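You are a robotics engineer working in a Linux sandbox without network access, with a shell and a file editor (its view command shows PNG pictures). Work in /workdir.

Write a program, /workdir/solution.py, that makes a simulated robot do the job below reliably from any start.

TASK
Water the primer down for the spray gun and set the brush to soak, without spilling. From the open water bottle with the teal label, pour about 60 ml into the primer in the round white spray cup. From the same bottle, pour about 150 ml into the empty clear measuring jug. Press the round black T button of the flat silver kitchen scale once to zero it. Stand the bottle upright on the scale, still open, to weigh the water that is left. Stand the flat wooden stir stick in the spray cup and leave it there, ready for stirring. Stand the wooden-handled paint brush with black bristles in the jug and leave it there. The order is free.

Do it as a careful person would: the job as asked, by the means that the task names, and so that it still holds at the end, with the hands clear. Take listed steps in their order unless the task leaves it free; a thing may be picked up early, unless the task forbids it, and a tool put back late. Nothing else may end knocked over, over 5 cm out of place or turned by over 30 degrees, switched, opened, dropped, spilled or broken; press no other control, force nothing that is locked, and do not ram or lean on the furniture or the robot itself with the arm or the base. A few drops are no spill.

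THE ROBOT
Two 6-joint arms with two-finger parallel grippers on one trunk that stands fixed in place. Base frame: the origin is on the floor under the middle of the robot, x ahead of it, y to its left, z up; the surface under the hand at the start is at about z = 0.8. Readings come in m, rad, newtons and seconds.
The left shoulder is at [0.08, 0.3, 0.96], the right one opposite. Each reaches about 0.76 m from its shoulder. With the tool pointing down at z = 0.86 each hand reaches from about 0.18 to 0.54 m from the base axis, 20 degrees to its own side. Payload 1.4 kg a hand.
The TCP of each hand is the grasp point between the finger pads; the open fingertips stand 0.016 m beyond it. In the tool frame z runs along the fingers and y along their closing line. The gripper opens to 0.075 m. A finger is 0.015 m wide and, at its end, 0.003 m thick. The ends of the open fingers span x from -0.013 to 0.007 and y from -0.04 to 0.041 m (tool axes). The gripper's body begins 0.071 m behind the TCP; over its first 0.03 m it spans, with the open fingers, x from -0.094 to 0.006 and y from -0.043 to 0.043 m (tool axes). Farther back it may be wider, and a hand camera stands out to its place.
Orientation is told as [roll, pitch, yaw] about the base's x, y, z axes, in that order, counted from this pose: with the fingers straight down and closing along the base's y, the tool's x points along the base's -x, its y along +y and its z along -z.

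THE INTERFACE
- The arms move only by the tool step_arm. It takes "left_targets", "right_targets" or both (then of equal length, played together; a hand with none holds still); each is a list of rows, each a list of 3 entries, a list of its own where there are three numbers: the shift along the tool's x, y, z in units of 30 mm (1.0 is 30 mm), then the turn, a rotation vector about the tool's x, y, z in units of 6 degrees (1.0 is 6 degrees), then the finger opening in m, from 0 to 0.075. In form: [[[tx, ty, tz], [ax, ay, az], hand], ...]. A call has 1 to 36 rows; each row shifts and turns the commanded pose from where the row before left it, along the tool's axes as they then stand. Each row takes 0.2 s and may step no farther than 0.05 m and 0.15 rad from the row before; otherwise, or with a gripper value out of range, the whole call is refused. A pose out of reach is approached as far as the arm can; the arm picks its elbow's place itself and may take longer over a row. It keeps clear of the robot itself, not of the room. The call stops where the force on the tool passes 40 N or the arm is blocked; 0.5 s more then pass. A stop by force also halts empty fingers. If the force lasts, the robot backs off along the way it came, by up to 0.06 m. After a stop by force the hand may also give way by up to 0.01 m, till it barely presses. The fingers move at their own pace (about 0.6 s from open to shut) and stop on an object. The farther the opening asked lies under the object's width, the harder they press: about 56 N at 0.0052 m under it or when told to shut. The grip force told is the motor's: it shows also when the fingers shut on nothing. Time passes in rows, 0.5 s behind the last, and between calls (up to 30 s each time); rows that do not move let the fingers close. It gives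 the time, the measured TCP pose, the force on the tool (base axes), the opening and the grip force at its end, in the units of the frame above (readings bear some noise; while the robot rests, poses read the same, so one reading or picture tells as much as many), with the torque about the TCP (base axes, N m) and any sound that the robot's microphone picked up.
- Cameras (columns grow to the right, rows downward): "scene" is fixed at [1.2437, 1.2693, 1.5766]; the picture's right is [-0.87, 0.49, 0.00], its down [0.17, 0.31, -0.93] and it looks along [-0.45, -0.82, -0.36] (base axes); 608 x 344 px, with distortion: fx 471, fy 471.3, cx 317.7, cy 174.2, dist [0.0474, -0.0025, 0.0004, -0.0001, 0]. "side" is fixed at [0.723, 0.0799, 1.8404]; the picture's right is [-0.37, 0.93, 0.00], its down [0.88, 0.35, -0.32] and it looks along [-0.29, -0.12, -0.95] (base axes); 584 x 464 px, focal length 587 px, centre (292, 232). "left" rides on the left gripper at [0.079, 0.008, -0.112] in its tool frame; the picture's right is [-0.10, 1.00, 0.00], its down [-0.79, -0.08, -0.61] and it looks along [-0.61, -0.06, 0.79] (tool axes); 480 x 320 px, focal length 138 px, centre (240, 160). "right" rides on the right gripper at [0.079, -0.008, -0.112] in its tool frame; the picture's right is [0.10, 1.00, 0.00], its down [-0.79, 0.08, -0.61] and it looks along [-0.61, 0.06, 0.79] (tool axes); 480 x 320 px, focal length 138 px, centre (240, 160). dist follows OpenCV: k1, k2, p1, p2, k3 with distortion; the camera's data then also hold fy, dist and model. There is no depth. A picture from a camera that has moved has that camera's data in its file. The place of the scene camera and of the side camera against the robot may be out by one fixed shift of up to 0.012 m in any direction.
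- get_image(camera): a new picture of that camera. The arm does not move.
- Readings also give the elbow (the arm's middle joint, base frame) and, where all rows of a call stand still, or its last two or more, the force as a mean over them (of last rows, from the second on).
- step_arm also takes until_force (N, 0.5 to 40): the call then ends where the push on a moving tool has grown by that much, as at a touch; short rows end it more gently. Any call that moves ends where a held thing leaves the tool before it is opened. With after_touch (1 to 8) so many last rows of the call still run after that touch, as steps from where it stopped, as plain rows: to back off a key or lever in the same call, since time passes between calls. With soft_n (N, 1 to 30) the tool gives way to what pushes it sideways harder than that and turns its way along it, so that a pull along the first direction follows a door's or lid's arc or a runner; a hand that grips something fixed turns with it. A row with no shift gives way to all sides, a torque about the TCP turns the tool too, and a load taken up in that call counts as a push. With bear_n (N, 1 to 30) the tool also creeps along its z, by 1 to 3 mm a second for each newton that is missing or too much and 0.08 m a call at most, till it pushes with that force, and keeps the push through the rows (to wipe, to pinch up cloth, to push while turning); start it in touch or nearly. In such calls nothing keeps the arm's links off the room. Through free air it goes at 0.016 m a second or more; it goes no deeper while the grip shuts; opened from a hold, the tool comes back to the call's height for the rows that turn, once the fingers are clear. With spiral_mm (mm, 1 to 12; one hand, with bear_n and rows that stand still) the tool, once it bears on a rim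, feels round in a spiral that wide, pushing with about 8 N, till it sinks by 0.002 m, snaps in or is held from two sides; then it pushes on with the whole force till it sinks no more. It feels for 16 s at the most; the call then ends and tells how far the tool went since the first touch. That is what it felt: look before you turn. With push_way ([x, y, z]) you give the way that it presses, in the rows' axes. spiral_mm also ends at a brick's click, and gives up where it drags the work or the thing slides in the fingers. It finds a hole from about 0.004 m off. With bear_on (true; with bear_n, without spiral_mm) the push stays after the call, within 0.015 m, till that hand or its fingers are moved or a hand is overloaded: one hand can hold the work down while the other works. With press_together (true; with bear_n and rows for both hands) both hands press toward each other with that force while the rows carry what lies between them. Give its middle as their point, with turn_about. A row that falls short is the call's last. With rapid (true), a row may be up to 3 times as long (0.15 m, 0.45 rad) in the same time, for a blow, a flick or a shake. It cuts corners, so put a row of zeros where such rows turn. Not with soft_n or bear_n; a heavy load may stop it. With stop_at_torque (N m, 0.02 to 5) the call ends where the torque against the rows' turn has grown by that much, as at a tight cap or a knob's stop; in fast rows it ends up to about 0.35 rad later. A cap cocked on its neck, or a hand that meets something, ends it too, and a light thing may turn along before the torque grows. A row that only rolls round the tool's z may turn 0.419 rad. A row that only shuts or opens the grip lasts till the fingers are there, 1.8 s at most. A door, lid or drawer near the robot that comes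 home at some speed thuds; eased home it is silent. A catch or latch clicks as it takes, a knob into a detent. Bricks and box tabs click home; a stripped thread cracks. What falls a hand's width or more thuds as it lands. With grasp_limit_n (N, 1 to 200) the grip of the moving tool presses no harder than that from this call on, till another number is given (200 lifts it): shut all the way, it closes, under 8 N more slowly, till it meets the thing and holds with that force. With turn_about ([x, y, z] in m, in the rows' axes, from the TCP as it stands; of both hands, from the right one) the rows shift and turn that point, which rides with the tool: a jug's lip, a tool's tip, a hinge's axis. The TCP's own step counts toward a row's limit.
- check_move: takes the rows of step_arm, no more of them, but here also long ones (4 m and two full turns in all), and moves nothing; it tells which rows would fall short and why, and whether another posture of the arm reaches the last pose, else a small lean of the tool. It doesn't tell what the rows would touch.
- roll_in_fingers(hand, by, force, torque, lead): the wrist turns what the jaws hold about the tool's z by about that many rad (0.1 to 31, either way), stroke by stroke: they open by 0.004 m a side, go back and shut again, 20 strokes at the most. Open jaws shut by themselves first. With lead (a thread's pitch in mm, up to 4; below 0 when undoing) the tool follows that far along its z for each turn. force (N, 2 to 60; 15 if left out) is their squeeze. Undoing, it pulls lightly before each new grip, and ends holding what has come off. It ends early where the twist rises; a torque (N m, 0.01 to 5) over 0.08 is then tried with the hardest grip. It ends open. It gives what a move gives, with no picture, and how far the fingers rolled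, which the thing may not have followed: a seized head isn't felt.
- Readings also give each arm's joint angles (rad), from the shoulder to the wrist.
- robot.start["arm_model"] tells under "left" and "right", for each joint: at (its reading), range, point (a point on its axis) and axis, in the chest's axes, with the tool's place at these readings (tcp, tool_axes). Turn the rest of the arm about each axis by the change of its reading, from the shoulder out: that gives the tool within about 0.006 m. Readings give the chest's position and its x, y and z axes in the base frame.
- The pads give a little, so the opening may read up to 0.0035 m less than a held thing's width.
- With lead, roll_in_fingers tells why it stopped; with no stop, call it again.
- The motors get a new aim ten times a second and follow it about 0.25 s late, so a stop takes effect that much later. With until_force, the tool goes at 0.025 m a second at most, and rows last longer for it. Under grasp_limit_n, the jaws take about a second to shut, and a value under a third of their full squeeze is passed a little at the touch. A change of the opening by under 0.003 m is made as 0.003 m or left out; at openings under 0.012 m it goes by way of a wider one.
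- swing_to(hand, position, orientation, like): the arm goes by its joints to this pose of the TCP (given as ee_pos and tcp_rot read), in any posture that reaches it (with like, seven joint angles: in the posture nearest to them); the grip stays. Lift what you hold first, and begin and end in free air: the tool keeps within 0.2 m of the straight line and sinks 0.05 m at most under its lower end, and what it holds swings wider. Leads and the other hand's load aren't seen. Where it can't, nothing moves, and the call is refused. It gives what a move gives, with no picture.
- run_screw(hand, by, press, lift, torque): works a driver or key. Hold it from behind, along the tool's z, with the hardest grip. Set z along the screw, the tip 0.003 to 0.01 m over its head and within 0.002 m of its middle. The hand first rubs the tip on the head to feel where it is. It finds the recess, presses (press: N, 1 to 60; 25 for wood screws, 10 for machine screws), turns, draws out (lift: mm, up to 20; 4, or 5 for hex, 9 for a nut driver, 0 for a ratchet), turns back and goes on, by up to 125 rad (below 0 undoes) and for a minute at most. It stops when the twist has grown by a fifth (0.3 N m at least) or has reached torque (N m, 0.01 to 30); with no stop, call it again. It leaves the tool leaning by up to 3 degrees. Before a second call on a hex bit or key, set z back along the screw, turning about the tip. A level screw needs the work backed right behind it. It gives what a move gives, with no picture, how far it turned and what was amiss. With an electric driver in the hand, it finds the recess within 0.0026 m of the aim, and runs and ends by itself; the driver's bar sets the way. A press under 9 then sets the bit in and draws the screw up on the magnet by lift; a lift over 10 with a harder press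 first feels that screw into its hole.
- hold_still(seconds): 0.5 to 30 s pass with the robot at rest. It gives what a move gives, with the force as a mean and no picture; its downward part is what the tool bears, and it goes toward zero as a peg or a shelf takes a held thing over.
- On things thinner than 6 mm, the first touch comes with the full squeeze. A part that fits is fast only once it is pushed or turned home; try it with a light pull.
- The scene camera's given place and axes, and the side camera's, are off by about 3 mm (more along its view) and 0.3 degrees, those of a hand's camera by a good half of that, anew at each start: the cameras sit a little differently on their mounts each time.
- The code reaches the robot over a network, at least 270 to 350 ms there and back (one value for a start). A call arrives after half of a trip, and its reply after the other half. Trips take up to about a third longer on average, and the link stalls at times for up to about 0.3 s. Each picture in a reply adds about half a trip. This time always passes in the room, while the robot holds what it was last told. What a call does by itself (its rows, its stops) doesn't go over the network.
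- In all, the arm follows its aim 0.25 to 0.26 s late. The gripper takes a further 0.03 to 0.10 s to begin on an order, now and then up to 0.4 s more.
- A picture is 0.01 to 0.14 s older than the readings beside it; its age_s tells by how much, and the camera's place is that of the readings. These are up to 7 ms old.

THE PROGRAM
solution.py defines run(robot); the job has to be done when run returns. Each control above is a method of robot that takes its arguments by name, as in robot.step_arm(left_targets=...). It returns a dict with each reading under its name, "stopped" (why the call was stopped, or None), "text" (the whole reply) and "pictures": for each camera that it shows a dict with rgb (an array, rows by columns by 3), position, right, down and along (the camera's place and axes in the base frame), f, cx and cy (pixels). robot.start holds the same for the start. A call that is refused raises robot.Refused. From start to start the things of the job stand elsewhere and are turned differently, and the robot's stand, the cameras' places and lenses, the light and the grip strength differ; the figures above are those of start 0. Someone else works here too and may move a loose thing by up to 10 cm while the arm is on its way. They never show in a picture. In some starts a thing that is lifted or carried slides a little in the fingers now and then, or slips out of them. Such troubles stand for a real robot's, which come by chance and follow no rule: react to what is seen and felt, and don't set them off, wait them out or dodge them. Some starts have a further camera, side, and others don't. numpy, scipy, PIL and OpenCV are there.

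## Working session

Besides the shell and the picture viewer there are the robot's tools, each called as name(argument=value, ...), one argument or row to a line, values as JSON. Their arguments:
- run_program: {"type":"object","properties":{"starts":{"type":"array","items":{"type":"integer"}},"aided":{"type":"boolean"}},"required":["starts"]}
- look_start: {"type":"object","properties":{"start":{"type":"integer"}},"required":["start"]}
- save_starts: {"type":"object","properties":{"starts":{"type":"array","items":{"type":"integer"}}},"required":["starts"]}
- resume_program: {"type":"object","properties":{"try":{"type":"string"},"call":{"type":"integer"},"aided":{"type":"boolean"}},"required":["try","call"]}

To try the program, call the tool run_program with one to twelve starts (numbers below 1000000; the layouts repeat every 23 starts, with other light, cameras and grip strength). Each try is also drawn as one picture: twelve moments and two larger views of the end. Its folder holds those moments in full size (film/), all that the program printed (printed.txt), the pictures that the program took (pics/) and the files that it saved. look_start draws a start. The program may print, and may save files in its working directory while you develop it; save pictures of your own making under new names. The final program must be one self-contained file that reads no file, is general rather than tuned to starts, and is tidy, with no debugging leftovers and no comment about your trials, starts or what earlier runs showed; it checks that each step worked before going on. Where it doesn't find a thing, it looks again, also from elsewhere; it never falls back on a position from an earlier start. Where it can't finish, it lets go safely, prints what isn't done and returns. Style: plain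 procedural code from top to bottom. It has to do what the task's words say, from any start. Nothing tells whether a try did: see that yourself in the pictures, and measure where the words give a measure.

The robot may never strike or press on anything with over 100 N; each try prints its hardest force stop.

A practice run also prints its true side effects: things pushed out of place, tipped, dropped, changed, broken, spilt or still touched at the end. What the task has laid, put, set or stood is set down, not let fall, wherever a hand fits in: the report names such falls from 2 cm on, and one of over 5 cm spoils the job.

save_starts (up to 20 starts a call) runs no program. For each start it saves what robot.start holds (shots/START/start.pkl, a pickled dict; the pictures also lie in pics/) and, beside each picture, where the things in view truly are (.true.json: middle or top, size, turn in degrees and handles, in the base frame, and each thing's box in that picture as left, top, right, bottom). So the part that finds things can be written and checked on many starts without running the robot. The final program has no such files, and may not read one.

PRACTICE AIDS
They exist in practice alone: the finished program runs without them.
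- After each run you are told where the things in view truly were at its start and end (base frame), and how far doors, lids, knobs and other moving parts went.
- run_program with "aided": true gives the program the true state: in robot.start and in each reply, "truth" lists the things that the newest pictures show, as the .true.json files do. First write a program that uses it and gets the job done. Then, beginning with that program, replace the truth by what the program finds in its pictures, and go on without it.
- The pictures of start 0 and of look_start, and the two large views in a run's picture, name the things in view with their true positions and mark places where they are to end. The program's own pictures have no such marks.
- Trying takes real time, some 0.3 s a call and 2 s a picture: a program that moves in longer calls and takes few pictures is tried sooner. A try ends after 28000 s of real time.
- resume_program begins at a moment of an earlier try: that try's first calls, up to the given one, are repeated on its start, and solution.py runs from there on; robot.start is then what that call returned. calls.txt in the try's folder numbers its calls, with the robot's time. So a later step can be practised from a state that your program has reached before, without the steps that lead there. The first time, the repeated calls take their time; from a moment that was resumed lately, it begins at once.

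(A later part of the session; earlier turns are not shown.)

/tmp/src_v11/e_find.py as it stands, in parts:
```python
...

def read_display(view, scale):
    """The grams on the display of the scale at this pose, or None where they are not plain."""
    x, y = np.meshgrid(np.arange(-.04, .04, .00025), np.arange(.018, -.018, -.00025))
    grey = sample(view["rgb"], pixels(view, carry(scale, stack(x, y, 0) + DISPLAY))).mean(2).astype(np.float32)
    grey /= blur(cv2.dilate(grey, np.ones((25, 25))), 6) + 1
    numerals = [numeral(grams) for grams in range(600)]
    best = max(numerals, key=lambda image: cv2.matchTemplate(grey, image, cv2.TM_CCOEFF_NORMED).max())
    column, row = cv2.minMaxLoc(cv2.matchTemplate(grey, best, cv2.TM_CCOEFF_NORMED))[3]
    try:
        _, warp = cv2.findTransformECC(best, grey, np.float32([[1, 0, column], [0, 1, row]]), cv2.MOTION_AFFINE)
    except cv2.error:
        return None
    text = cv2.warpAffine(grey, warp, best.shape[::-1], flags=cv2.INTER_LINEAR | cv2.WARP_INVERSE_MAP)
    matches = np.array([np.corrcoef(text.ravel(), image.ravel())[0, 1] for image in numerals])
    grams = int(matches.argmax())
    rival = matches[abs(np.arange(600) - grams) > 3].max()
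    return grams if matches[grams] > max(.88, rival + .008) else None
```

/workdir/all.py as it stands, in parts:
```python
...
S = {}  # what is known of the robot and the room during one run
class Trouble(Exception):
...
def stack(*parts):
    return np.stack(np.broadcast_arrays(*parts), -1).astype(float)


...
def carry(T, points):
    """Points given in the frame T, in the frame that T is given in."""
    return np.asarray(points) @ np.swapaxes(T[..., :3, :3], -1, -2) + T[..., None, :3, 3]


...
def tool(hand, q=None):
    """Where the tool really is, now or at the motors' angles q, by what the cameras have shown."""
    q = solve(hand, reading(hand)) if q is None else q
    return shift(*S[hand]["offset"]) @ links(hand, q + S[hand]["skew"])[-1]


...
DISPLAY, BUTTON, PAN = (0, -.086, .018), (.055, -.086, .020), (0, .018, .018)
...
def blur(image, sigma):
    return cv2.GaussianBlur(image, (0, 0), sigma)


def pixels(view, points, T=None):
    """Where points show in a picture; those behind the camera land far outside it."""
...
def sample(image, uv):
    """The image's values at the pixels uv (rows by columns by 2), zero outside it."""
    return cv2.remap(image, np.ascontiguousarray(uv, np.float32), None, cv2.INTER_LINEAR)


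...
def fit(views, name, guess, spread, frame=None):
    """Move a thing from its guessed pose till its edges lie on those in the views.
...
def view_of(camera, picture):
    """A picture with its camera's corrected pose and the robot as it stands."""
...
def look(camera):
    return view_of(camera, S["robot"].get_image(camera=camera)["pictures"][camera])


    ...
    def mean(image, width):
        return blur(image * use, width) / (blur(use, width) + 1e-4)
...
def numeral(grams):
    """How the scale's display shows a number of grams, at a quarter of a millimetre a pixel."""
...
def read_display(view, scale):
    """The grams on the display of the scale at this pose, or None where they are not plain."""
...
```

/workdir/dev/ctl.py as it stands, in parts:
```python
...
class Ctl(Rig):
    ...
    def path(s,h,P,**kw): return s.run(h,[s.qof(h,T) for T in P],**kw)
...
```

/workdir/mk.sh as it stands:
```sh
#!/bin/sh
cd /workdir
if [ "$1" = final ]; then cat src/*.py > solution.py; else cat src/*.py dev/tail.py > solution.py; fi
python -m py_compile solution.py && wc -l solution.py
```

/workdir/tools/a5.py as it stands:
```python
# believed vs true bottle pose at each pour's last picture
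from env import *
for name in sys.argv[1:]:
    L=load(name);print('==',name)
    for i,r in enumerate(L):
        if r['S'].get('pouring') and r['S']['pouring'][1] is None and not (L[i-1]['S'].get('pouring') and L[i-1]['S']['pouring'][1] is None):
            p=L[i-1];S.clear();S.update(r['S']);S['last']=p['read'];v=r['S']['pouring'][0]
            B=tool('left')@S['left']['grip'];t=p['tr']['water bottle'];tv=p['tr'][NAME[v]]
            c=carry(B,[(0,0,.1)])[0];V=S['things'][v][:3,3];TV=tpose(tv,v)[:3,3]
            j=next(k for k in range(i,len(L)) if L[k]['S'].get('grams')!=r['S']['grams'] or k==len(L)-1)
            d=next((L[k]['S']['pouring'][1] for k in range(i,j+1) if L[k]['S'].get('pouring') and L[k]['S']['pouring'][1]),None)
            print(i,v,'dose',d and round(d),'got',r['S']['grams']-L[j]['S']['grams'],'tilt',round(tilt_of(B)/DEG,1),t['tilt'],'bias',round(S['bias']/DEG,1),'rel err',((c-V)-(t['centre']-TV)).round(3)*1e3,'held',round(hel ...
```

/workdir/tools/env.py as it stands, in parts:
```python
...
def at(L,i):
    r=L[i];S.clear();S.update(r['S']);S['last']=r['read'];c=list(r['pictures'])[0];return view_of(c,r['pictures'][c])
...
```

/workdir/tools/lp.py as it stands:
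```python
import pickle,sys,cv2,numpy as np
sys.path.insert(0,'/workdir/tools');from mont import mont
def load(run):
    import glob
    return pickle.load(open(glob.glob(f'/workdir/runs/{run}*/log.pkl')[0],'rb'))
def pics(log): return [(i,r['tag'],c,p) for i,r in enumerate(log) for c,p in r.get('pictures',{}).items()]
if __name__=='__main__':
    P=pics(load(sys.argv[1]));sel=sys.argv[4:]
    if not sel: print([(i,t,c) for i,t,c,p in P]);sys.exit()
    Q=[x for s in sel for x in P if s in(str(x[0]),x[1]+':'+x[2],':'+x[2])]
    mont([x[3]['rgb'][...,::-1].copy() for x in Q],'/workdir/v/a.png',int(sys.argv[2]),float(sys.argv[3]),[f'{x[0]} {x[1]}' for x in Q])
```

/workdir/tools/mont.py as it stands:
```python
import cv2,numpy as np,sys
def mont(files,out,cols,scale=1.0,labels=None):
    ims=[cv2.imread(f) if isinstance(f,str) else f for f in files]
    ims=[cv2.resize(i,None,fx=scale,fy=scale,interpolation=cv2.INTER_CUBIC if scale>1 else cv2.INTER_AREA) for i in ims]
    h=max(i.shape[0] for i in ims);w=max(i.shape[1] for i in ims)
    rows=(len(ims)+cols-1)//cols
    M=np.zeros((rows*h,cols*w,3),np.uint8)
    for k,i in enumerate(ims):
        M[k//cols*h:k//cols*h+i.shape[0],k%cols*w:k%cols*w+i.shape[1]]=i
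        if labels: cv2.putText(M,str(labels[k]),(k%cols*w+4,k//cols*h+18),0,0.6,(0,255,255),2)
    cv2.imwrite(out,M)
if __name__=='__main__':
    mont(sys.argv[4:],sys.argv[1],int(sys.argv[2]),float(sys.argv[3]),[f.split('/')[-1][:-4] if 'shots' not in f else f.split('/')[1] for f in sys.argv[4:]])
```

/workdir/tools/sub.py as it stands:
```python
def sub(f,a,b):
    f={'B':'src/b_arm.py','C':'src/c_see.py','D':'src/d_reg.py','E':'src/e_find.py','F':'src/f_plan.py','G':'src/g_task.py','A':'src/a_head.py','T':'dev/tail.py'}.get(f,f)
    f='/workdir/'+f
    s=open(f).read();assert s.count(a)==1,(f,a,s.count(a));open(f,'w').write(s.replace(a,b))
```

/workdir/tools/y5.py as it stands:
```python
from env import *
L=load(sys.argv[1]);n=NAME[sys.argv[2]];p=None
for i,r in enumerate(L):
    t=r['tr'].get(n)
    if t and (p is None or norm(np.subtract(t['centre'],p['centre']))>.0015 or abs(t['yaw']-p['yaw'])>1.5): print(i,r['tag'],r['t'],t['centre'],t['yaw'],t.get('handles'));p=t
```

View /workdir/v/b1.png

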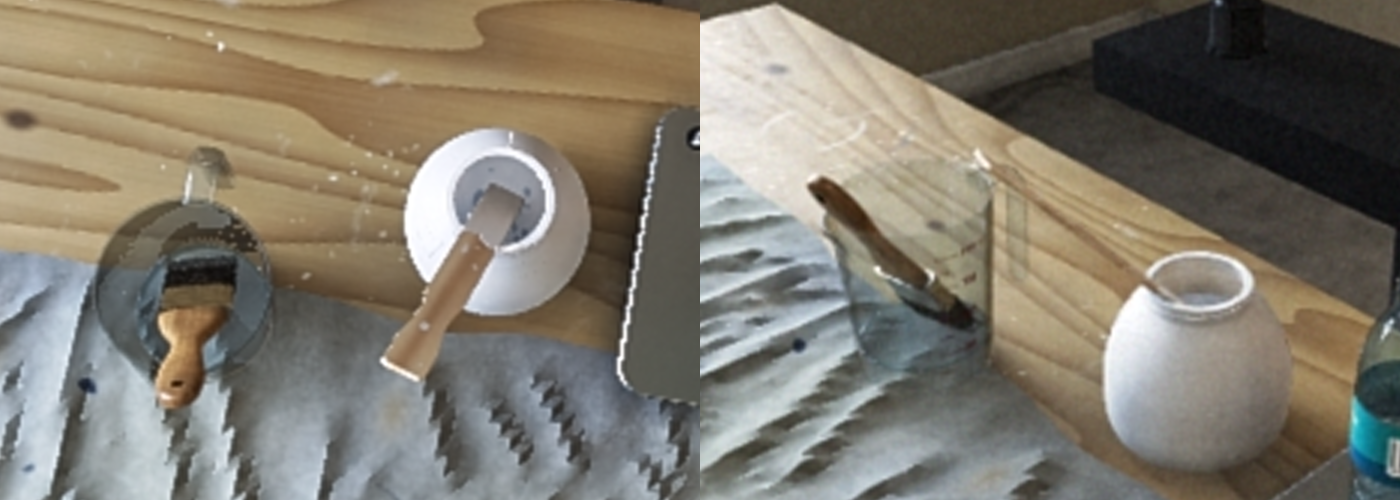

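```bash
cd /workdir; touch dev/noside; ./mk.sh
```

```text
1743 solution.py
```

run_program(
  starts=[4806,5319,5500,5503,5507,5511,5515,5518],
  aided=true,
)

```text
start 4806: the program ran to its end; ended at 1443 s after 448 calls; force stops 0; side effects: none; picture: runs/054_start4806/film.png
truly, at the start (base frame, m): kitchen scale tare button middle [0.504, 0.125, 0.819], slid to -0.0 (shut 0.0, open 0.002); water bottle middle [0.765, 0.062, 0.9], turned 140.0 degrees; spray cup middle [0.6, -0.022, 0.859], turned -87.0 degrees; measuring jug middle [0.624, -0.197, 0.872], turned -15.0 degrees; kitchen scale pan top [0.608, 0.18, 0.818], turned -90.0 degrees; stir stick middle [0.469, -0.099, 0.802], turned 77.0 degrees; paint brush middle [0.469, -0.315, 0.808], turned -180.0 degrees; water bottle cap middle [0.46, 0.22, 0.805], turned -90.0 degrees; kitchen scale middle [0.59, 0.18, 0.809], turned -90.0 degrees
truly, at the end (base frame, m): kitchen scale tare button middle [0.504, 0.125, 0.819], slid to -0.0 (shut 0.0, open 0.002); water bottle middle [0.608, 0.203, 0.917], turned -14.0 degrees; spray cup middle [0.6, -0.022, 0.859], turned -87.0 degrees; measuring jug middle [0.624, -0.197, 0.872], turned -15.0 degrees; kitchen scale pan top [0.608, 0.18, 0.818], turned -90.0 degrees; stir stick middle [0.629, 0.012, 0.936], turned -130.0 degrees; paint brush middle [0.619, -0.176, 0.9], turned -119.0 degrees; water bottle cap middle [0.46, 0.22, 0.805], turned -90.0 degrees
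truly, parts that move: kitchen scale tare button slides from 0 (shut) to 2 (open) mm: -0 at the start, -0 to 2 on the way, -0 at the end
Mishap: the jug is not seen where it was
Mishap: the scale is not seen where it was
Mishap: the cup is not seen where it was
By the scale, the jug got 153 ml and the cup 58 ml.

start 5319: the program ran to its end; ended at 1293 s after 393 calls; force stops 0; side effects: none; picture: runs/054_start5319/film.png
truly, at the start (base frame, m): kitchen scale tare button middle [0.504, 0.225, 0.819], slid to -0.0 (shut 0.0, open 0.002); water bottle middle [0.75, 0.052, 0.9], turned -29.0 degrees; spray cup middle [0.585, 0.085, 0.859], turned 93.0 degrees; measuring jug middle [0.593, -0.089, 0.872], turned -161.0 degrees; kitchen scale pan top [0.608, 0.28, 0.818], turned -90.0 degrees; stir stick middle [0.47, 0.08, 0.802], turned -90.0 degrees; paint brush middle [0.469, -0.215, 0.808], turned -180.0 degrees; water bottle cap middle [0.46, 0.32, 0.805], turned -90.0 degrees; kitchen scale middle [0.59, 0.28, 0.809], turned -90.0 degrees
truly, at the end (base frame, m): kitchen scale tare button middle [0.504, 0.225, 0.819], slid to -0.0 (shut 0.0, open 0.002); water bottle middle [0.608, 0.284, 0.917], turned -28.0 degrees; spray cup middle [0.591, 0.08, 0.859], turned 85.0 degrees; measuring jug middle [0.593, -0.089, 0.872], turned -161.0 degrees; kitchen scale pan top [0.608, 0.28, 0.818], turned -90.0 degrees; stir stick middle [0.634, 0.095, 0.936], turned -161.0 degrees; paint brush middle [0.626, -0.049, 0.911], turned -121.0 degrees; water bottle cap middle [0.46, 0.32, 0.805], turned -90.0 degrees; kitchen scale middle [0.59, 0.28, 0.809], turned -90.0 degrees
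truly, parts that move: kitchen scale tare button slides from 0 (shut) to 2 (open) mm: -0 at the start, -0 to 2 on the way, -0 at the end
Mishap: the jug is not seen where it was
Mishap: the scale is not seen where it was
Mishap: the cup is not seen where it was
By the scale, the jug got 146 ml and the cup 62 ml.

start 5500: the program ran to its end; ended at 1022 s after 322 calls; force stops 0; side effects: none; picture: runs/054_start5500/film.png
truly, at the start (base frame, m): kitchen scale tare button middle [0.404, 0.175, 0.819], slid to -0.0 (shut 0.0, open 0.002); water bottle middle [0.697, 0.063, 0.9], turned 111.0 degrees; spray cup middle [0.543, 0.034, 0.86], turned -18.0 degrees; measuring jug middle [0.568, -0.154, 0.873], turned 2.0 degrees; kitchen scale pan top [0.508, 0.23, 0.818], turned -90.0 degrees; stir stick middle [0.37, 0.03, 0.802], turned -90.0 degrees; paint brush middle [0.369, -0.265, 0.808], turned -180.0 degrees; water bottle cap middle [0.36, 0.27, 0.805], turned -90.0 degrees; kitchen scale middle [0.49, 0.23, 0.809], turned -90.0 degrees
truly, at the end (base frame, m): kitchen scale tare button middle [0.404, 0.175, 0.819], slid to -0.0 (shut 0.0, open 0.002); water bottle middle [0.506, 0.233, 0.918], turned -55.0 degrees; spray cup middle [0.543, 0.034, 0.86], turned -18.0 degrees; measuring jug middle [0.569, -0.154, 0.873], turned 2.0 degrees; kitchen scale pan top [0.508, 0.23, 0.818], turned -90.0 degrees; stir stick middle [0.583, 0.044, 0.935], turned -165.0 degrees; paint brush middle [0.576, -0.127, 0.908], turned -129.0 degrees; water bottle cap middle [0.36, 0.27, 0.805], turned -90.0 degrees; kitchen scale middle [0.49, 0.23, 0.809], turned -90.0 degrees
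truly, parts that move: kitchen scale tare button slides from 0 (shut) to 2 (open) mm: -0 at the start, -0 to 1.8 on the way, -0 at the end
Mishap: the scale is not seen where it was
Mishap: the jug is not seen where it was
Mishap: the arm cannot reach there
By the scale, the jug got 155 ml and the cup 134 ml.

start 5503: the program ran to its end; ended at 1280 s after 396 calls; force stops 0; side effects: none; picture: runs/054_start5503/film.png
truly, at the start (base frame, m): kitchen scale tare button middle [0.504, 0.225, 0.819], slid to -0.0 (shut 0.0, open 0.002); water bottle middle [0.75, 0.052, 0.9], turned -29.0 degrees; spray cup middle [0.585, 0.085, 0.859], turned 93.0 degrees; measuring jug middle [0.593, -0.089, 0.872], turned -161.0 degrees; kitchen scale pan top [0.608, 0.28, 0.818], turned -90.0 degrees; stir stick middle [0.47, 0.08, 0.802], turned -90.0 degrees; paint brush middle [0.469, -0.215, 0.808], turned -180.0 degrees; water bottle cap middle [0.46, 0.32, 0.805], turned -90.0 degrees; kitchen scale middle [0.59, 0.28, 0.809], turned -90.0 degrees
truly, at the end (base frame, m): kitchen scale tare button middle [0.504, 0.225, 0.819], slid to -0.0 (shut 0.0, open 0.002); water bottle middle [0.615, 0.288, 0.917], turned -16.0 degrees; spray cup middle [0.585, 0.085, 0.859], turned 93.0 degrees; measuring jug middle [0.593, -0.089, 0.872], turned -161.0 degrees; kitchen scale pan top [0.608, 0.28, 0.818], turned -90.0 degrees; stir stick middle [0.617, 0.054, 0.936], turned 133.0 degrees; paint brush middle [0.641, -0.06, 0.91], turned -143.0 degrees; water bottle cap middle [0.46, 0.32, 0.805], turned -90.0 degrees; kitchen scale middle [0.59, 0.28, 0.809], turned -90.0 degrees
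truly, parts that move: kitchen scale tare button slides from 0 (shut) to 2 (open) mm: -0 at the start, -0 to 2 on the way, -0 at the end
Mishap: the scale is not seen where it was
Mishap: the cup is not seen where it was
By the scale, the jug got 147 ml and the cup 55 ml.

start 5507: the program ran to its end; ended at 1205 s after 370 calls; force stops 0; side effects: none; picture: runs/054_start5507/film.png
truly, at the start (base frame, m): kitchen scale tare button middle [0.354, 0.175, 0.819], slid to -0.0 (shut 0.0, open 0.002); water bottle middle [0.659, 0.017, 0.9], turned 136.0 degrees; spray cup middle [0.416, 0.049, 0.859], turned -166.0 degrees; measuring jug middle [0.47, -0.175, 0.872], turned -90.0 degrees; kitchen scale pan top [0.458, 0.23, 0.818], turned -90.0 degrees; stir stick middle [0.272, 0.062, 0.802], turned 96.0 degrees; paint brush middle [0.319, -0.265, 0.808], turned -180.0 degrees; kitchen scale middle [0.44, 0.23, 0.809], turned -90.0 degrees; water bottle cap middle [0.31, 0.27, 0.805], turned -90.0 degrees; paint can key middle [0.834, 0.271, 0.803], turned -51.0 degrees
truly, at the end (base frame, m): kitchen scale tare button middle [0.354, 0.175, 0.819], slid to -0.0 (shut 0.0, open 0.002); water bottle middle [0.469, 0.218, 0.918], turned 141.0 degrees; spray cup middle [0.416, 0.049, 0.859], turned -166.0 degrees; measuring jug middle [0.47, -0.175, 0.872], turned -90.0 degrees; kitchen scale pan top [0.458, 0.23, 0.818], turned -90.0 degrees; stir stick middle [0.459, 0.055, 0.936], turned -173.0 degrees; paint brush middle [0.491, -0.165, 0.901], turned 176.0 degrees; water bottle cap middle [0.31, 0.27, 0.805], turned -90.0 degrees; kitchen scale middle [0.44, 0.23, 0.809], turned -90.0 degrees
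truly, parts that move: kitchen scale tare button slides from 0 (shut) to 2 (open) mm: -0 at the start, -0 to 2 on the way, -0 at the end
Mishap: the stick has caught on the rim
Mishap: the brush is not seen where it was
By the scale, the jug got 158 ml and the cup 62 ml.

start 5511: the program ran to its end; ended at 2367 s after 660 calls; force stops 0; side effects: none; picture: runs/054_start5511/film.png
truly, at the start (base frame, m): kitchen scale tare button middle [0.454, 0.175, 0.819], slid to -0.0 (shut 0.0, open 0.002); water bottle middle [0.718, 0.087, 0.9], turned -149.0 degrees; spray cup middle [0.522, 0.024, 0.859], turned -9.0 degrees; measuring jug middle [0.57, -0.175, 0.872], turned -90.0 degrees; kitchen scale pan top [0.558, 0.23, 0.818], turned -90.0 degrees; stir stick middle [0.42, 0.03, 0.802], turned -90.0 degrees; paint brush middle [0.419, -0.265, 0.808], turned -180.0 degrees; water bottle cap middle [0.41, 0.27, 0.805], turned -90.0 degrees; kitchen scale middle [0.54, 0.23, 0.809], turned -90.0 degrees
truly, at the end (base frame, m): kitchen scale tare button middle [0.454, 0.175, 0.819], slid to -0.0 (shut 0.0, open 0.002); water bottle middle [0.558, 0.223, 0.918], turned -90.0 degrees; spray cup middle [0.522, 0.024, 0.859], turned -9.0 degrees; measuring jug middle [0.57, -0.175, 0.872], turned -90.0 degrees; kitchen scale pan top [0.558, 0.23, 0.818], turned -90.0 degrees; stir stick middle [0.408, 0.063, 0.813], turned -102.0 degrees; paint brush middle [0.591, -0.159, 0.9], turned -169.0 degrees; water bottle cap middle [0.41, 0.27, 0.805], turned -90.0 degrees; kitchen scale middle [0.54, 0.23, 0.809], turned -90.0 degrees
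truly, parts that move: kitchen scale tare button slides from 0 (shut) to 2 (open) mm: -0 at the start, -0 to 2 on the way, -0 at the end
Mishap: the cup is not seen where it was
Mishap: the arm was stopped: stopped in row 14 (left hand): the held thing left the tool; the commanded pose is now the measured one
Mishap: the stick is nowhere to be seen
Mishap: the stick is nowhere to be seen
Mishap: the stick is nowhere to be seen
Mishap: the stick is nowhere to be seen
Mishap: the stick is nowhere to be seen
Mishap: the stick is nowhere to be seen
Mishap: the stick is nowhere to be seen
Not done: standing the stick in the cup
By the scale, the jug got 144 ml and the cup 63 ml.

start 5515: the program ran to its end; ended at 1235 s after 398 calls; force stops 0; side effects: none; picture: runs/054_start5515/film.png
truly, at the start (base frame, m): kitchen scale tare button middle [0.454, 0.275, 0.819], slid to -0.0 (shut 0.0, open 0.002); water bottle middle [0.776, 0.256, 0.9], turned 130.0 degrees; spray cup middle [0.493, 0.141, 0.859], turned 26.0 degrees; measuring jug middle [0.608, -0.044, 0.873], turned 176.0 degrees; kitchen scale pan top [0.558, 0.33, 0.818], turned -90.0 degrees; stir stick middle [0.373, 0.171, 0.802], turned -95.0 degrees; paint brush middle [0.419, -0.165, 0.808], turned -180.0 degrees; water bottle cap middle [0.41, 0.37, 0.805], turned -90.0 degrees; kitchen scale middle [0.54, 0.33, 0.809], turned -90.0 degrees
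truly, at the end (base frame, m): kitchen scale tare button middle [0.454, 0.275, 0.819], slid to -0.0 (shut 0.0, open 0.002); water bottle middle [0.563, 0.331, 0.918], turned 134.0 degrees; spray cup middle [0.493, 0.141, 0.859], turned 26.0 degrees; measuring jug middle [0.608, -0.043, 0.873], turned 176.0 degrees; kitchen scale pan top [0.558, 0.33, 0.818], turned -90.0 degrees; stir stick middle [0.534, 0.156, 0.936], turned -161.0 degrees; paint brush middle [0.66, -0.027, 0.912], turned -150.0 degrees; water bottle cap middle [0.41, 0.37, 0.805], turned -90.0 degrees; kitchen scale middle [0.54, 0.33, 0.809], turned -90.0 degrees
truly, parts that move: kitchen scale tare button slides from 0 (shut) to 2 (open) mm: -0 at the start, -0 to 1.7 on the way, -0 at the end
Mishap: the scale is not seen where it was
Mishap: the cup is not seen where it was
By the scale, the jug got 143 ml and the cup 62 ml.

start 5518: the program ran to its end; ended at 1000 s after 309 calls; force stops 0; side effects: none; picture: runs/054_start5518/film.png
truly, at the start (base frame, m): kitchen scale tare button middle [0.404, 0.275, 0.819], slid to -0.0 (shut 0.0, open 0.002); water bottle middle [0.77, 0.256, 0.9], turned -134.0 degrees; spray cup middle [0.551, 0.137, 0.86], turned 13.0 degrees; measuring jug middle [0.52, -0.075, 0.872], turned -90.0 degrees; kitchen scale pan top [0.508, 0.33, 0.818], turned -90.0 degrees; stir stick middle [0.362, 0.088, 0.802], turned -65.0 degrees; paint brush middle [0.369, -0.165, 0.808], turned -180.0 degrees; water bottle cap middle [0.36, 0.37, 0.805], turned -90.0 degrees; kitchen scale middle [0.49, 0.33, 0.809], turned -90.0 degrees
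truly, at the end (base frame, m): kitchen scale tare button middle [0.404, 0.275, 0.819], slid to -0.0 (shut 0.0, open 0.002); water bottle middle [0.515, 0.328, 0.918], turned 58.0 degrees; spray cup middle [0.551, 0.137, 0.86], turned 13.0 degrees; measuring jug middle [0.521, -0.075, 0.872], turned -90.0 degrees; kitchen scale pan top [0.508, 0.33, 0.818], turned -90.0 degrees; stir stick middle [0.594, 0.143, 0.936], turned -173.0 degrees; paint brush middle [0.542, -0.055, 0.901], turned -155.0 degrees; water bottle cap middle [0.36, 0.37, 0.805], turned -90.0 degrees; kitchen scale middle [0.49, 0.33, 0.809], turned -90.0 degrees
truly, parts that move: kitchen scale tare button slides from 0 (shut) to 2 (open) mm: -0 at the start, -0 to 2 on the way, -0 at the end
By the scale, the jug got 150 ml and the cup 64 ml.
```

```bash
cd /workdir; grep -E "WEIGH|POURED|TROUBLE|display" runs/054_start5500/out.txt | sed 's/^ *//; s/np.float64//g' | tr '\n' ';' | cut -c1-1100; echo; python tools/a5.py 054_start5500; python tools/y5.py 054_start5511 stick 2>/dev/null | cut -c1-62 | tail -6
```

```text
TROUBLE the scale is not seen where it was;display 346;WEIGH 346 {'jug': 0, 'cup': 0} bias 0.0;POURED ('jug', 97.0);display 278;WEIGH 278 {'jug': 68, 'cup': 0} bias 1.5;TROUBLE the jug is not seen where it was;POURED ('jug', 54.839999999999996);display 215;WEIGH 215 {'jug': 131, 'cup': 0} bias 1.08;POURED ('jug', 15.78);TROUBLE the arm cannot reach there;display 191;WEIGH 191 {'jug': 155, 'cup': 0} bias 0.65;POURED ('cup', 41.2);display 57;WEIGH 57 {'jug': 155, 'cup': 134} bias -6.56;

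== 054_start5500
88 jug dose 97 got 68 tilt 65.0 63 bias 0.0 rel err [ 1. -0. -1.] held 0.095 vessel err [2. 6. 0.]
134 jug dose 55 got 63 tilt 69.6 68 bias 1.5 rel err [2. 3. 1.] held 0.087 vessel err [2. 6. 0.]
168 jug dose 16 got 24 tilt 72.0 72 bias 1.1 rel err [-1.  0.  1.] held 0.095 vessel err [2. 6. 0.]
213 cup dose 41 got 134 tilt 73.2 71 bias 0.6 rel err [6. 3. 2.] held 0.093 vessel err [4. 5. 0.]
0 start 0.0 [0.42, 0.03, 0.802] -90.0 None
322 step_arm 1066.9 [0.412, 0.031, 0.802] -90.0 None
323 step_arm 1069.9 [0.403, 0.035, 0.848] -90.0 None
325 step_arm 1075.8 [0.408, 0.063, 0.813] -102.0 None
```

View /workdir/runs/054_start5511/film.png

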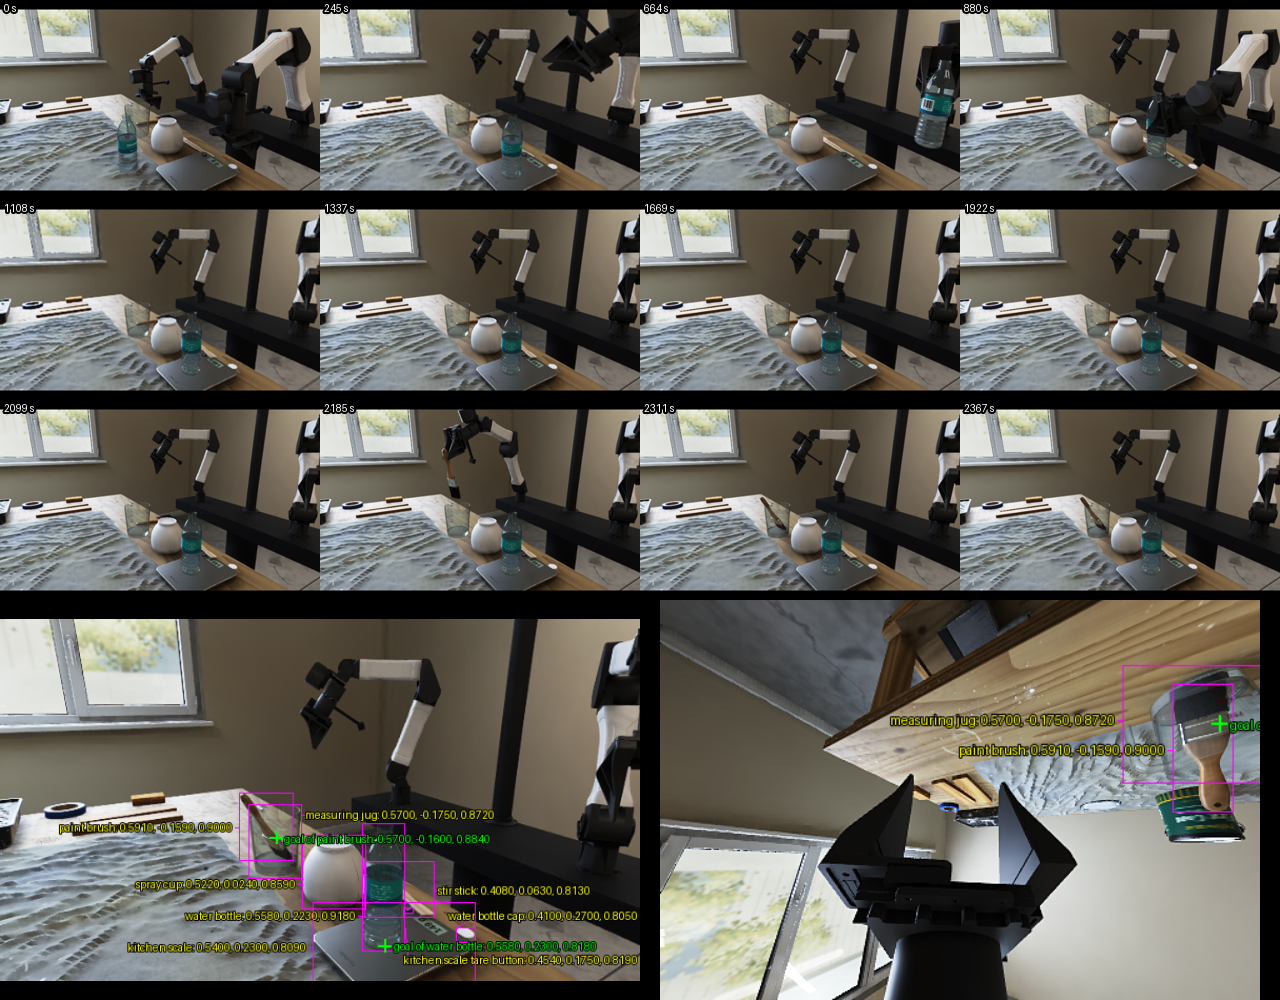

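```bash
cd /workdir; cat > tools/b2.py <<'E'
from env import *
L=load('054_start5500')
i=max(i for i,r in enumerate(L) if r['S'].get('grams')==191 and r['tag']=='get_image' and 'left' in r['pictures'])
v=at(L,i);sc=fit([v],'scale',S['things']['scale'],np.array([.006,.006,.004,.025,.025,.04]),tool('left'))[0]
x,y=np.meshgrid(np.arange(-.04,.04,.00025),np.arange(.018,-.018,-.00025))
im=sample(v['rgb'],pixels(v,carry(sc,stack(x,y,0)+DISPLAY)))[...,::-1]
print(i,read_display(v,sc))
n=lambda g:cv2.copyMakeBorder((255*(1+numeral(g))).astype(np.uint8),28,28,52,52,cv2.BORDER_CONSTANT,value=200)[...,None].repeat(3,2)
cv2.imwrite('v/b2.png',np.hstack([im,n(57),n(157)]))
E
python tools/b2.py
```

```text
223 57
```

View /workdir/v/b2.png

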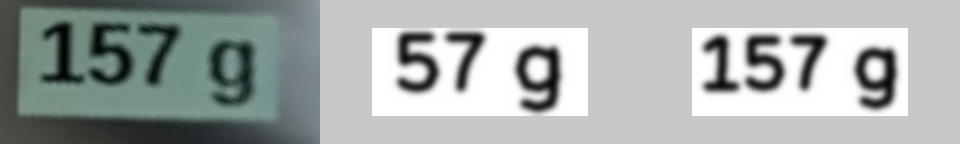

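```bash
cd /workdir; cat > tools/b3.py <<'E'
# collect rectified display crops from logs
from env import *
out=[]
for d in sorted(glob.glob('runs/04[3-9]*')+glob.glob('runs/05*'))[int(sys.argv[1])::2]:
    if not os.path.exists(d+'/out.txt'): continue
    import re
    t=open(d+'/out.txt').read();R=re.findall(r'fit scale left(\d+) .*\n *display (\w+)',t)
    if not R: continue
    L=load(d[5:])
    for i,g in R:
        v=at(L,int(i));sc=fit([v],'scale',S['things']['scale'],np.array([.006,.006,.004,.025,.025,.04]),tool('left'))[0]
        out.append((d[5:],int(i),g,{k:v[k] for k in('rgb','T','f','cx','cy')},sc))
pickle.dump(out,open(f'v/disp{sys.argv[1]}.pkl','wb'));print(len(out),sum(o[2]=='None' for o in out),sorted(int(o[2]) for o in out if o[2]!='None')[:8])
E
(timeout 570 python tools/b3.py 0 & timeout 570 python tools/b3.py 1; wait); grep -l -E "display [0-9]{1,2}$" runs/*/out.txt; ls v | grep -i -E "disp|digit|num" | head
```

```text
217 5 [57, 119, 126, 129, 131, 133, 134, 134]
270 31 [123, 126, 127, 129, 129, 130, 130, 132]
runs/020_start5/out.txt
runs/020_start7/out.txt
runs/054_start5500/out.txt
disp.pkl
disp0.pkl
disp1.pkl
disp2.pkl
```

```bash
cd /workdir; grep -h -E "display" runs/020_start5/out.txt runs/020_start7/out.txt | tr '\n' ';'; python - <<'E'
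import pickle,collections
for f in ('disp','disp2'):
    d=pickle.load(open(f'/workdir/v/{f}.pkl','rb'));print(f,type(d),len(d),[type(x) for x in (d[0] if isinstance(d,list) else list(d.items())[0])], [x for x in d[0] if isinstance(x,(str,int))] if isinstance(d,list) else '')
D=pickle.load(open('/workdir/v/disp0.pkl','rb'))+pickle.load(open('/workdir/v/disp1.pkl','rb'))
print(collections.Counter(o[0] for o in D if o[2]=='None'))
E
cat > tools/b4.py <<'E'
from env import *
import re
D=pickle.load(open('v/disp0.pkl','rb'))+pickle.load(open('v/disp1.pkl','rb'))
D=[(a,i,g,v,sc) for a,i,g,v,sc in D]
for name in('020_start5','020_start7'):
    L=load(name)
    for i,g in re.findall(r'fit scale left(\d+) .*\n *display (\w+)',open(f'runs/{name}/out.txt').read()):
        if len(g)==2:
            r=L[int(i)];S.clear();S.update(r['S']);S['last']=r['read'];S.setdefault('filled',{});v=view_of('left',r['pictures']['left'])
            D.append((name,int(i),g,{k:v[k] for k in('rgb','T','f','cx','cy')},fit([v],'scale',S['things']['scale'],np.array([.006,.006,.004,.025,.025,.04]),tool('left'))[0]))
pickle.dump(D,open('v/dispall.pkl','wb'));print(len(D))
E
python tools/b4.py
```

```text
 display 346; display 252; display 225; display 222; display 212; display 202; display 191; display 175; display 162; display 138; display 125; display 113; display 90; display 346; display 262; display 243; display 236; display 211; display 195; display 186; display 158; display 134; display 117; display 110; display 99; display 96;disp <class 'list'> 5 [<class 'numpy.ndarray'>, <class 'str'>] ['346 g']
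disp2 <class 'list'> 12 [<class 'numpy.ndarray'>, <class 'str'>] ['346']
Counter({'045_start4618': 28, '051_start4806': 3, '048_start4800': 2, '047_start4626': 1, '048_start4815': 1, '050_start4815': 1})
490
```

```bash
cd /workdir; python - <<'E'
import sys,re;sys.path.insert(0,'tools')
s=open('src/e_find.py').read()
a=s.index('def read_display(')
s=s[:a]+'''def likeness(grey, numerals):
    """How well each of some numerals of the same length matches a display, when laid over it like the best one."""
    best = max(numerals, key=lambda image: cv2.matchTemplate(grey, image, cv2.TM_CCOEFF_NORMED).max())
    column, row = cv2.minMaxLoc(cv2.matchTemplate(grey, best, cv2.TM_CCOEFF_NORMED))[3]
    try:
        _, warp = cv2.findTransformECC(best, grey, np.float32([[1, 0, column], [0, 1, row]]), cv2.MOTION_AFFINE)
    except cv2.error:
        return np.zeros(len(numerals))
    text = cv2.warpAffine(grey, warp, best.shape[::-1], flags=cv2.INTER_LINEAR | cv2.WARP_INVERSE_MAP)
    return np.array([np.corrcoef(text.ravel(), image.ravel())[0, 1] for image in numerals])


def read_display(view, scale):
    """The grams on the display of the scale at this pose, or None where they are not plain."""
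    x, y = np.meshgrid(np.arange(-.04, .04, .00025), np.arange(.018, -.018, -.00025))
    grey = sample(view["rgb"], pixels(view, carry(scale, stack(x, y, 0) + DISPLAY))).mean(2).astype(np.float32)
    grey /= blur(cv2.dilate(grey, np.ones((25, 25))), 6) + 1
    numerals = [numeral(grams) for grams in range(600)]
    # The end of a long number looks like a short one, so a short one has to match better.
    matches = np.r_[likeness(grey, numerals[:100]) - SHORT, likeness(grey, numerals[100:])]
    grams = int(matches.argmax())
    rival = matches[abs(np.arange(600) - grams) > 3].max()
    return grams if matches[grams] > max(.88, rival + .008) else None


'''
open('src/e_find.py','w').write(s.replace(' - SHORT',''))
E
cat > tools/b5.py <<'E'
from env import *
D=pickle.load(open('v/dispall.pkl','rb'));N=[numeral(g) for g in range(600)];out=[]
def grey(v,sc,k):
    x,y=np.meshgrid(np.arange(-.04,.04,.00025)*k,np.arange(.018,-.018,-.00025)*k)
    g=sample(v['rgb'],pixels(v,carry(sc,stack(x,y,0)+DISPLAY))).mean(2).astype(np.float32);return g/(blur(cv2.dilate(g,np.ones((25,25))),6)+1)
for a,i,g,v,sc in D[int(sys.argv[1])::2]:
    for k in ((1,.92,1.08) if len(g)==2 or (g!='None' and int(g)<200 and i%2) else (1,)):
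        G_=grey(v,sc,k);m2,m3=likeness(G_,N[:100]),likeness(G_,N[100:]);out.append((a,i,g,k,m2.argmax(),m2.max(),m3.argmax()+100,m3.max()))
pickle.dump(out,open(f'v/b5_{sys.argv[1]}.pkl','wb'))
E
(timeout 570 python tools/b5.py 0 & timeout 570 python tools/b5.py 1; wait); python - <<'E'
import pickle,numpy as np
O=sum((pickle.load(open(f'/workdir/v/b5_{k}.pkl','rb')) for k in(0,1)),[])
f=lambda o:(o[0][4:],o[1],o[2],o[3],int(o[4]),round(float(o[5]),3),int(o[6]),round(float(o[7]),3))
T=[o for o in O if len(o[2])==3];print(len(T),'3-digit: m3 pct',np.percentile([o[7] for o in T],[0,1,5,50]).round(3),'m2 pct',np.percentile([o[5] for o in T],[50,95,99,100]).round(3),'m3-m2',np.percentile([o[7]-o[5] for o in T],[0,1,5,50]).round(3),'changed',[f(o) for o in T if int(o[2])!=o[6]][:6])
for o in O:
    if len(o[2])==2: print(f(o))
E
```

```text
666 3-digit: m3 pct [0.412 0.756 0.927 0.958] m2 pct [0.865 0.918 0.926 0.929] m3-m2 [-0.166 -0.145  0.039  0.092] changed [('start4803', 183, '145', 0.92, 45, 0.909, 545, 0.761), ('start5200', 177, '143', 0.92, 43, 0.917, 543, 0.771), ('start5206', 207, '148', 0.92, 48, 0.916, 548, 0.777), ('start4806', 287, '159', 1.08, 86, 0.603, 206, 0.563), ('start4806', 411, '159', 1, 3, 0.36, 111, 0.414), ('start4806', 411, '159', 0.92, 1, 0.384, 113, 0.449)]
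('start7', 351, '99', 1, 99, 0.965, 599, 0.815)
('start7', 351, '99', 0.92, 99, 0.965, 187, 0.674)
('start7', 351, '99', 1.08, 99, 0.964, 599, 0.813)
('start5500', 223, '57', 1, 57, 0.907, 157, 0.952)
('start5500', 223, '57', 0.92, 57, 0.908, 150, 0.595)
('start5500', 223, '57', 1.08, 57, 0.907, 157, 0.957)
('start5', 382, '90', 1, 90, 0.967, 590, 0.815)
('start5', 382, '90', 0.92, 90, 0.967, 187, 0.693)
('start5', 382, '90', 1.08, 90, 0.967, 590, 0.812)
('start7', 378, '96', 1, 96, 0.968, 296, 0.817)
('start7', 378, '96', 0.92, 96, 0.968, 187, 0.674)
('start7', 378, '96', 1.08, 96, 0.968, 296, 0.815)
```

```bash
cd /workdir; ls; wc -l src/*; grep -n "def likeness" -B60 -A90 src/e_find.py
```

```text
__pycache__
all.py
dev
mk.sh
pics
runs
shots
solution.py
src
start0
tools
v
   79 src/a_head.py
  158 src/b_arm.py
  312 src/c_see.py
  120 src/d_reg.py
  140 src/e_find.py
  167 src/f_plan.py
  683 src/g_task.py
 1659 total
56-
57-
58-def reversed_from(name, pose, known):
59-    """Whether a pose has a flat thing end for end, as a shadow over it may make it seem."""
60-    return name not in ROUND and pose[:3, 0] @ known[:3, 0] < 0
61-
62-
63-def survey(views):
64-    """Bring the places of the things that stand about up to date; gives those that have moved.
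65-
66-    One view alone is too weak to place a thing: it only tells how well the thing matches where it was.
67-    """
68-    moved = []
69-    for name in SURE:
70-        if name in S["filled"] or holder(name):
71-            continue
72-        known, match, least = S["things"].get(name), 0.0, least_match(name, views)
73-        if known is not None:
74-            pose, match, seen = fit_standing(views, name, known, .004)
75-            if seen < 40 or len(views) < 2:
76-                S["match"][name] = match if seen >= 40 else 0.0
77-                continue
78-        if match < max(least, .88 * S["match"].get(name, 0)):
79-            other, better = seek(views, name, known, .16)
80-            if better > max(least, match + .04) and not (match >= least and reversed_from(name, other, known)):
81-                pose, match = other, better
82-        S["match"][name] = match
83-        if match >= least:
84-            S["things"][name] = pose
85-            if known is None or norm(pose[:3, 3] - known[:3, 3]) > .018 or reversed_from(name, pose, known):
86-                moved.append(name)
87-    return moved
88-
89-
90-# The display's signs as pen strokes: x and y by turns, in half millimetres, 22 to a digit.
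91-STROKES = {
92-    "0": [11, 2, 5, 4, 4, 13, 6, 23, 11, 25, 16, 23, 18, 13, 17, 4, 11, 2],
93-    "1": [5, 6, 11, 2, 13, 2, 12, 25, 5, 25, 19, 25],
94-    "2": [4, 6, 6, 3, 11, 2, 16, 3, 17, 8, 16, 12, 7, 19, 3, 25, 19, 25],
95-    "3": [4, 5, 7, 3, 11, 2, 16, 3, 18, 7, 14, 13, 9, 13, 14, 13, 18, 18, 18, 23, 11, 25, 6, 24, 4, 21],
96-    "4": [15, 25, 16, 2, 14, 2, 1, 19, 20, 19],
97-    "5": [17, 2, 5, 2, 5, 13, 11, 11, 17, 13, 19, 18, 16, 24, 11, 25, 6, 24, 4, 22],
98-    "6": [17, 4, 12, 2, 6, 4, 3, 13, 5, 23, 11, 25, 17, 23, 18, 17, 15, 12, 11, 12, 5, 14],
99-    "7": [4, 2, 18, 2, 12, 12, 10, 18, 9, 25],
100-    "8": [11, 13, 6, 11, 4, 6, 7, 2, 15, 3, 18, 6, 16, 11, 5, 15, 3, 21, 6, 24, 11, 26, 17, 24, 18, 20, 17, 15, 11, 13],
101-    "9": [4, 23, 10, 25, 16, 23, 19, 14, 16, 4, 11, 2, 5, 4, 4, 10, 6, 15, 11, 16, 17, 12],
102-    "g": [30, 11, 21, 8, 16, 10, 14, 17, 17, 24, 23, 25, 30, 21, 29, 8, 29, 28, 28, 32, 22, 34, 16, 32],
103-}
104-
105-
106-def numeral(grams):
107-    """How the scale's display shows a number of grams, at a quarter of a millimetre a pixel."""
108-    image, text = np.zeros((88, 216), np.float32), f"{grams}g"
109-    zoom = 2.03 if grams > 99 else 2.2
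110-    for place, sign in enumerate(text):
111-        points = np.reshape(STROKES[sign], (-1, 2)) + (22 * place - 11 * len(text) - 6, -18)
112-        cv2.polylines(image, [np.int32(8 * (zoom * points + (106, 44)))], False, 1, 7, shift=3)
113-    return -blur(image, 3)
114-
115-
116:def likeness(grey, numerals):
117-    """How well each of some numerals of the same length matches a display, when laid over it like the best one."""
118-    best = max(numerals, key=lambda image: cv2.matchTemplate(grey, image, cv2.TM_CCOEFF_NORMED).max())
119-    column, row = cv2.minMaxLoc(cv2.matchTemplate(grey, best, cv2.TM_CCOEFF_NORMED))[3]
120-    try:
121-        _, warp = cv2.findTransformECC(best, grey, np.float32([[1, 0, column], [0, 1, row]]), cv2.MOTION_AFFINE)
122-    except cv2.error:
123-        return np.zeros(len(numerals))
124-    text = cv2.warpAffine(grey, warp, best.shape[::-1], flags=cv2.INTER_LINEAR | cv2.WARP_INVERSE_MAP)
125-    return np.array([np.corrcoef(text.ravel(), image.ravel())[0, 1] for image in numerals])
126-
127-
128-def read_display(view, scale):
129-    """The grams on the display of the scale at this pose, or None where they are not plain."""
130-    x, y = np.meshgrid(np.arange(-.04, .04, .00025), np.arange(.018, -.018, -.00025))
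131-    grey = sample(view["rgb"], pixels(view, carry(scale, stack(x, y, 0) + DISPLAY))).mean(2).astype(np.float32)
132-    grey /= blur(cv2.dilate(grey, np.ones((25, 25))), 6) + 1
133-    numerals = [numeral(grams) for grams in range(600)]
134-    # The end of a long number looks like a short one, so a short one has to match better.
135-    matches = np.r_[likeness(grey, numerals[:100]), likeness(grey, numerals[100:])]
136-    grams = int(matches.argmax())
137-    rival = matches[abs(np.arange(600) - grams) > 3].max()
138-    return grams if matches[grams] > max(.88, rival + .008) else None
139-
140-
```

```bash
cd /workdir; cat tools/b5.py; cat mk.sh; cat tools/sub.py
```

```text
from env import *
D=pickle.load(open('v/dispall.pkl','rb'));N=[numeral(g) for g in range(600)];out=[]
def grey(v,sc,k):
    x,y=np.meshgrid(np.arange(-.04,.04,.00025)*k,np.arange(.018,-.018,-.00025)*k)
    g=sample(v['rgb'],pixels(v,carry(sc,stack(x,y,0)+DISPLAY))).mean(2).astype(np.float32);return g/(blur(cv2.dilate(g,np.ones((25,25))),6)+1)
for a,i,g,v,sc in D[int(sys.argv[1])::2]:
    for k in ((1,.92,1.08) if len(g)==2 or (g!='None' and int(g)<200 and i%2) else (1,)):
        G_=grey(v,sc,k);m2,m3=likeness(G_,N[:100]),likeness(G_,N[100:]);out.append((a,i,g,k,m2.argmax(),m2.max(),m3.argmax()+100,m3.max()))
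pickle.dump(out,open(f'v/b5_{sys.argv[1]}.pkl','wb'))
#!/bin/sh
cd /workdir
if [ "$1" = final ]; then cat src/*.py > solution.py; else cat src/*.py dev/tail.py > solution.py; fi
python -m py_compile solution.py && wc -l solution.py
def sub(f,a,b):
    f={'B':'src/b_arm.py','C':'src/c_see.py','D':'src/d_reg.py','E':'src/e_find.py','F':'src/f_plan.py','G':'src/g_task.py','A':'src/a_head.py','T':'dev/tail.py'}.get(f,f)
    f='/workdir/'+f
    s=open(f).read();assert s.count(a)==1,(f,a,s.count(a));open(f,'w').write(s.replace(a,b))
```

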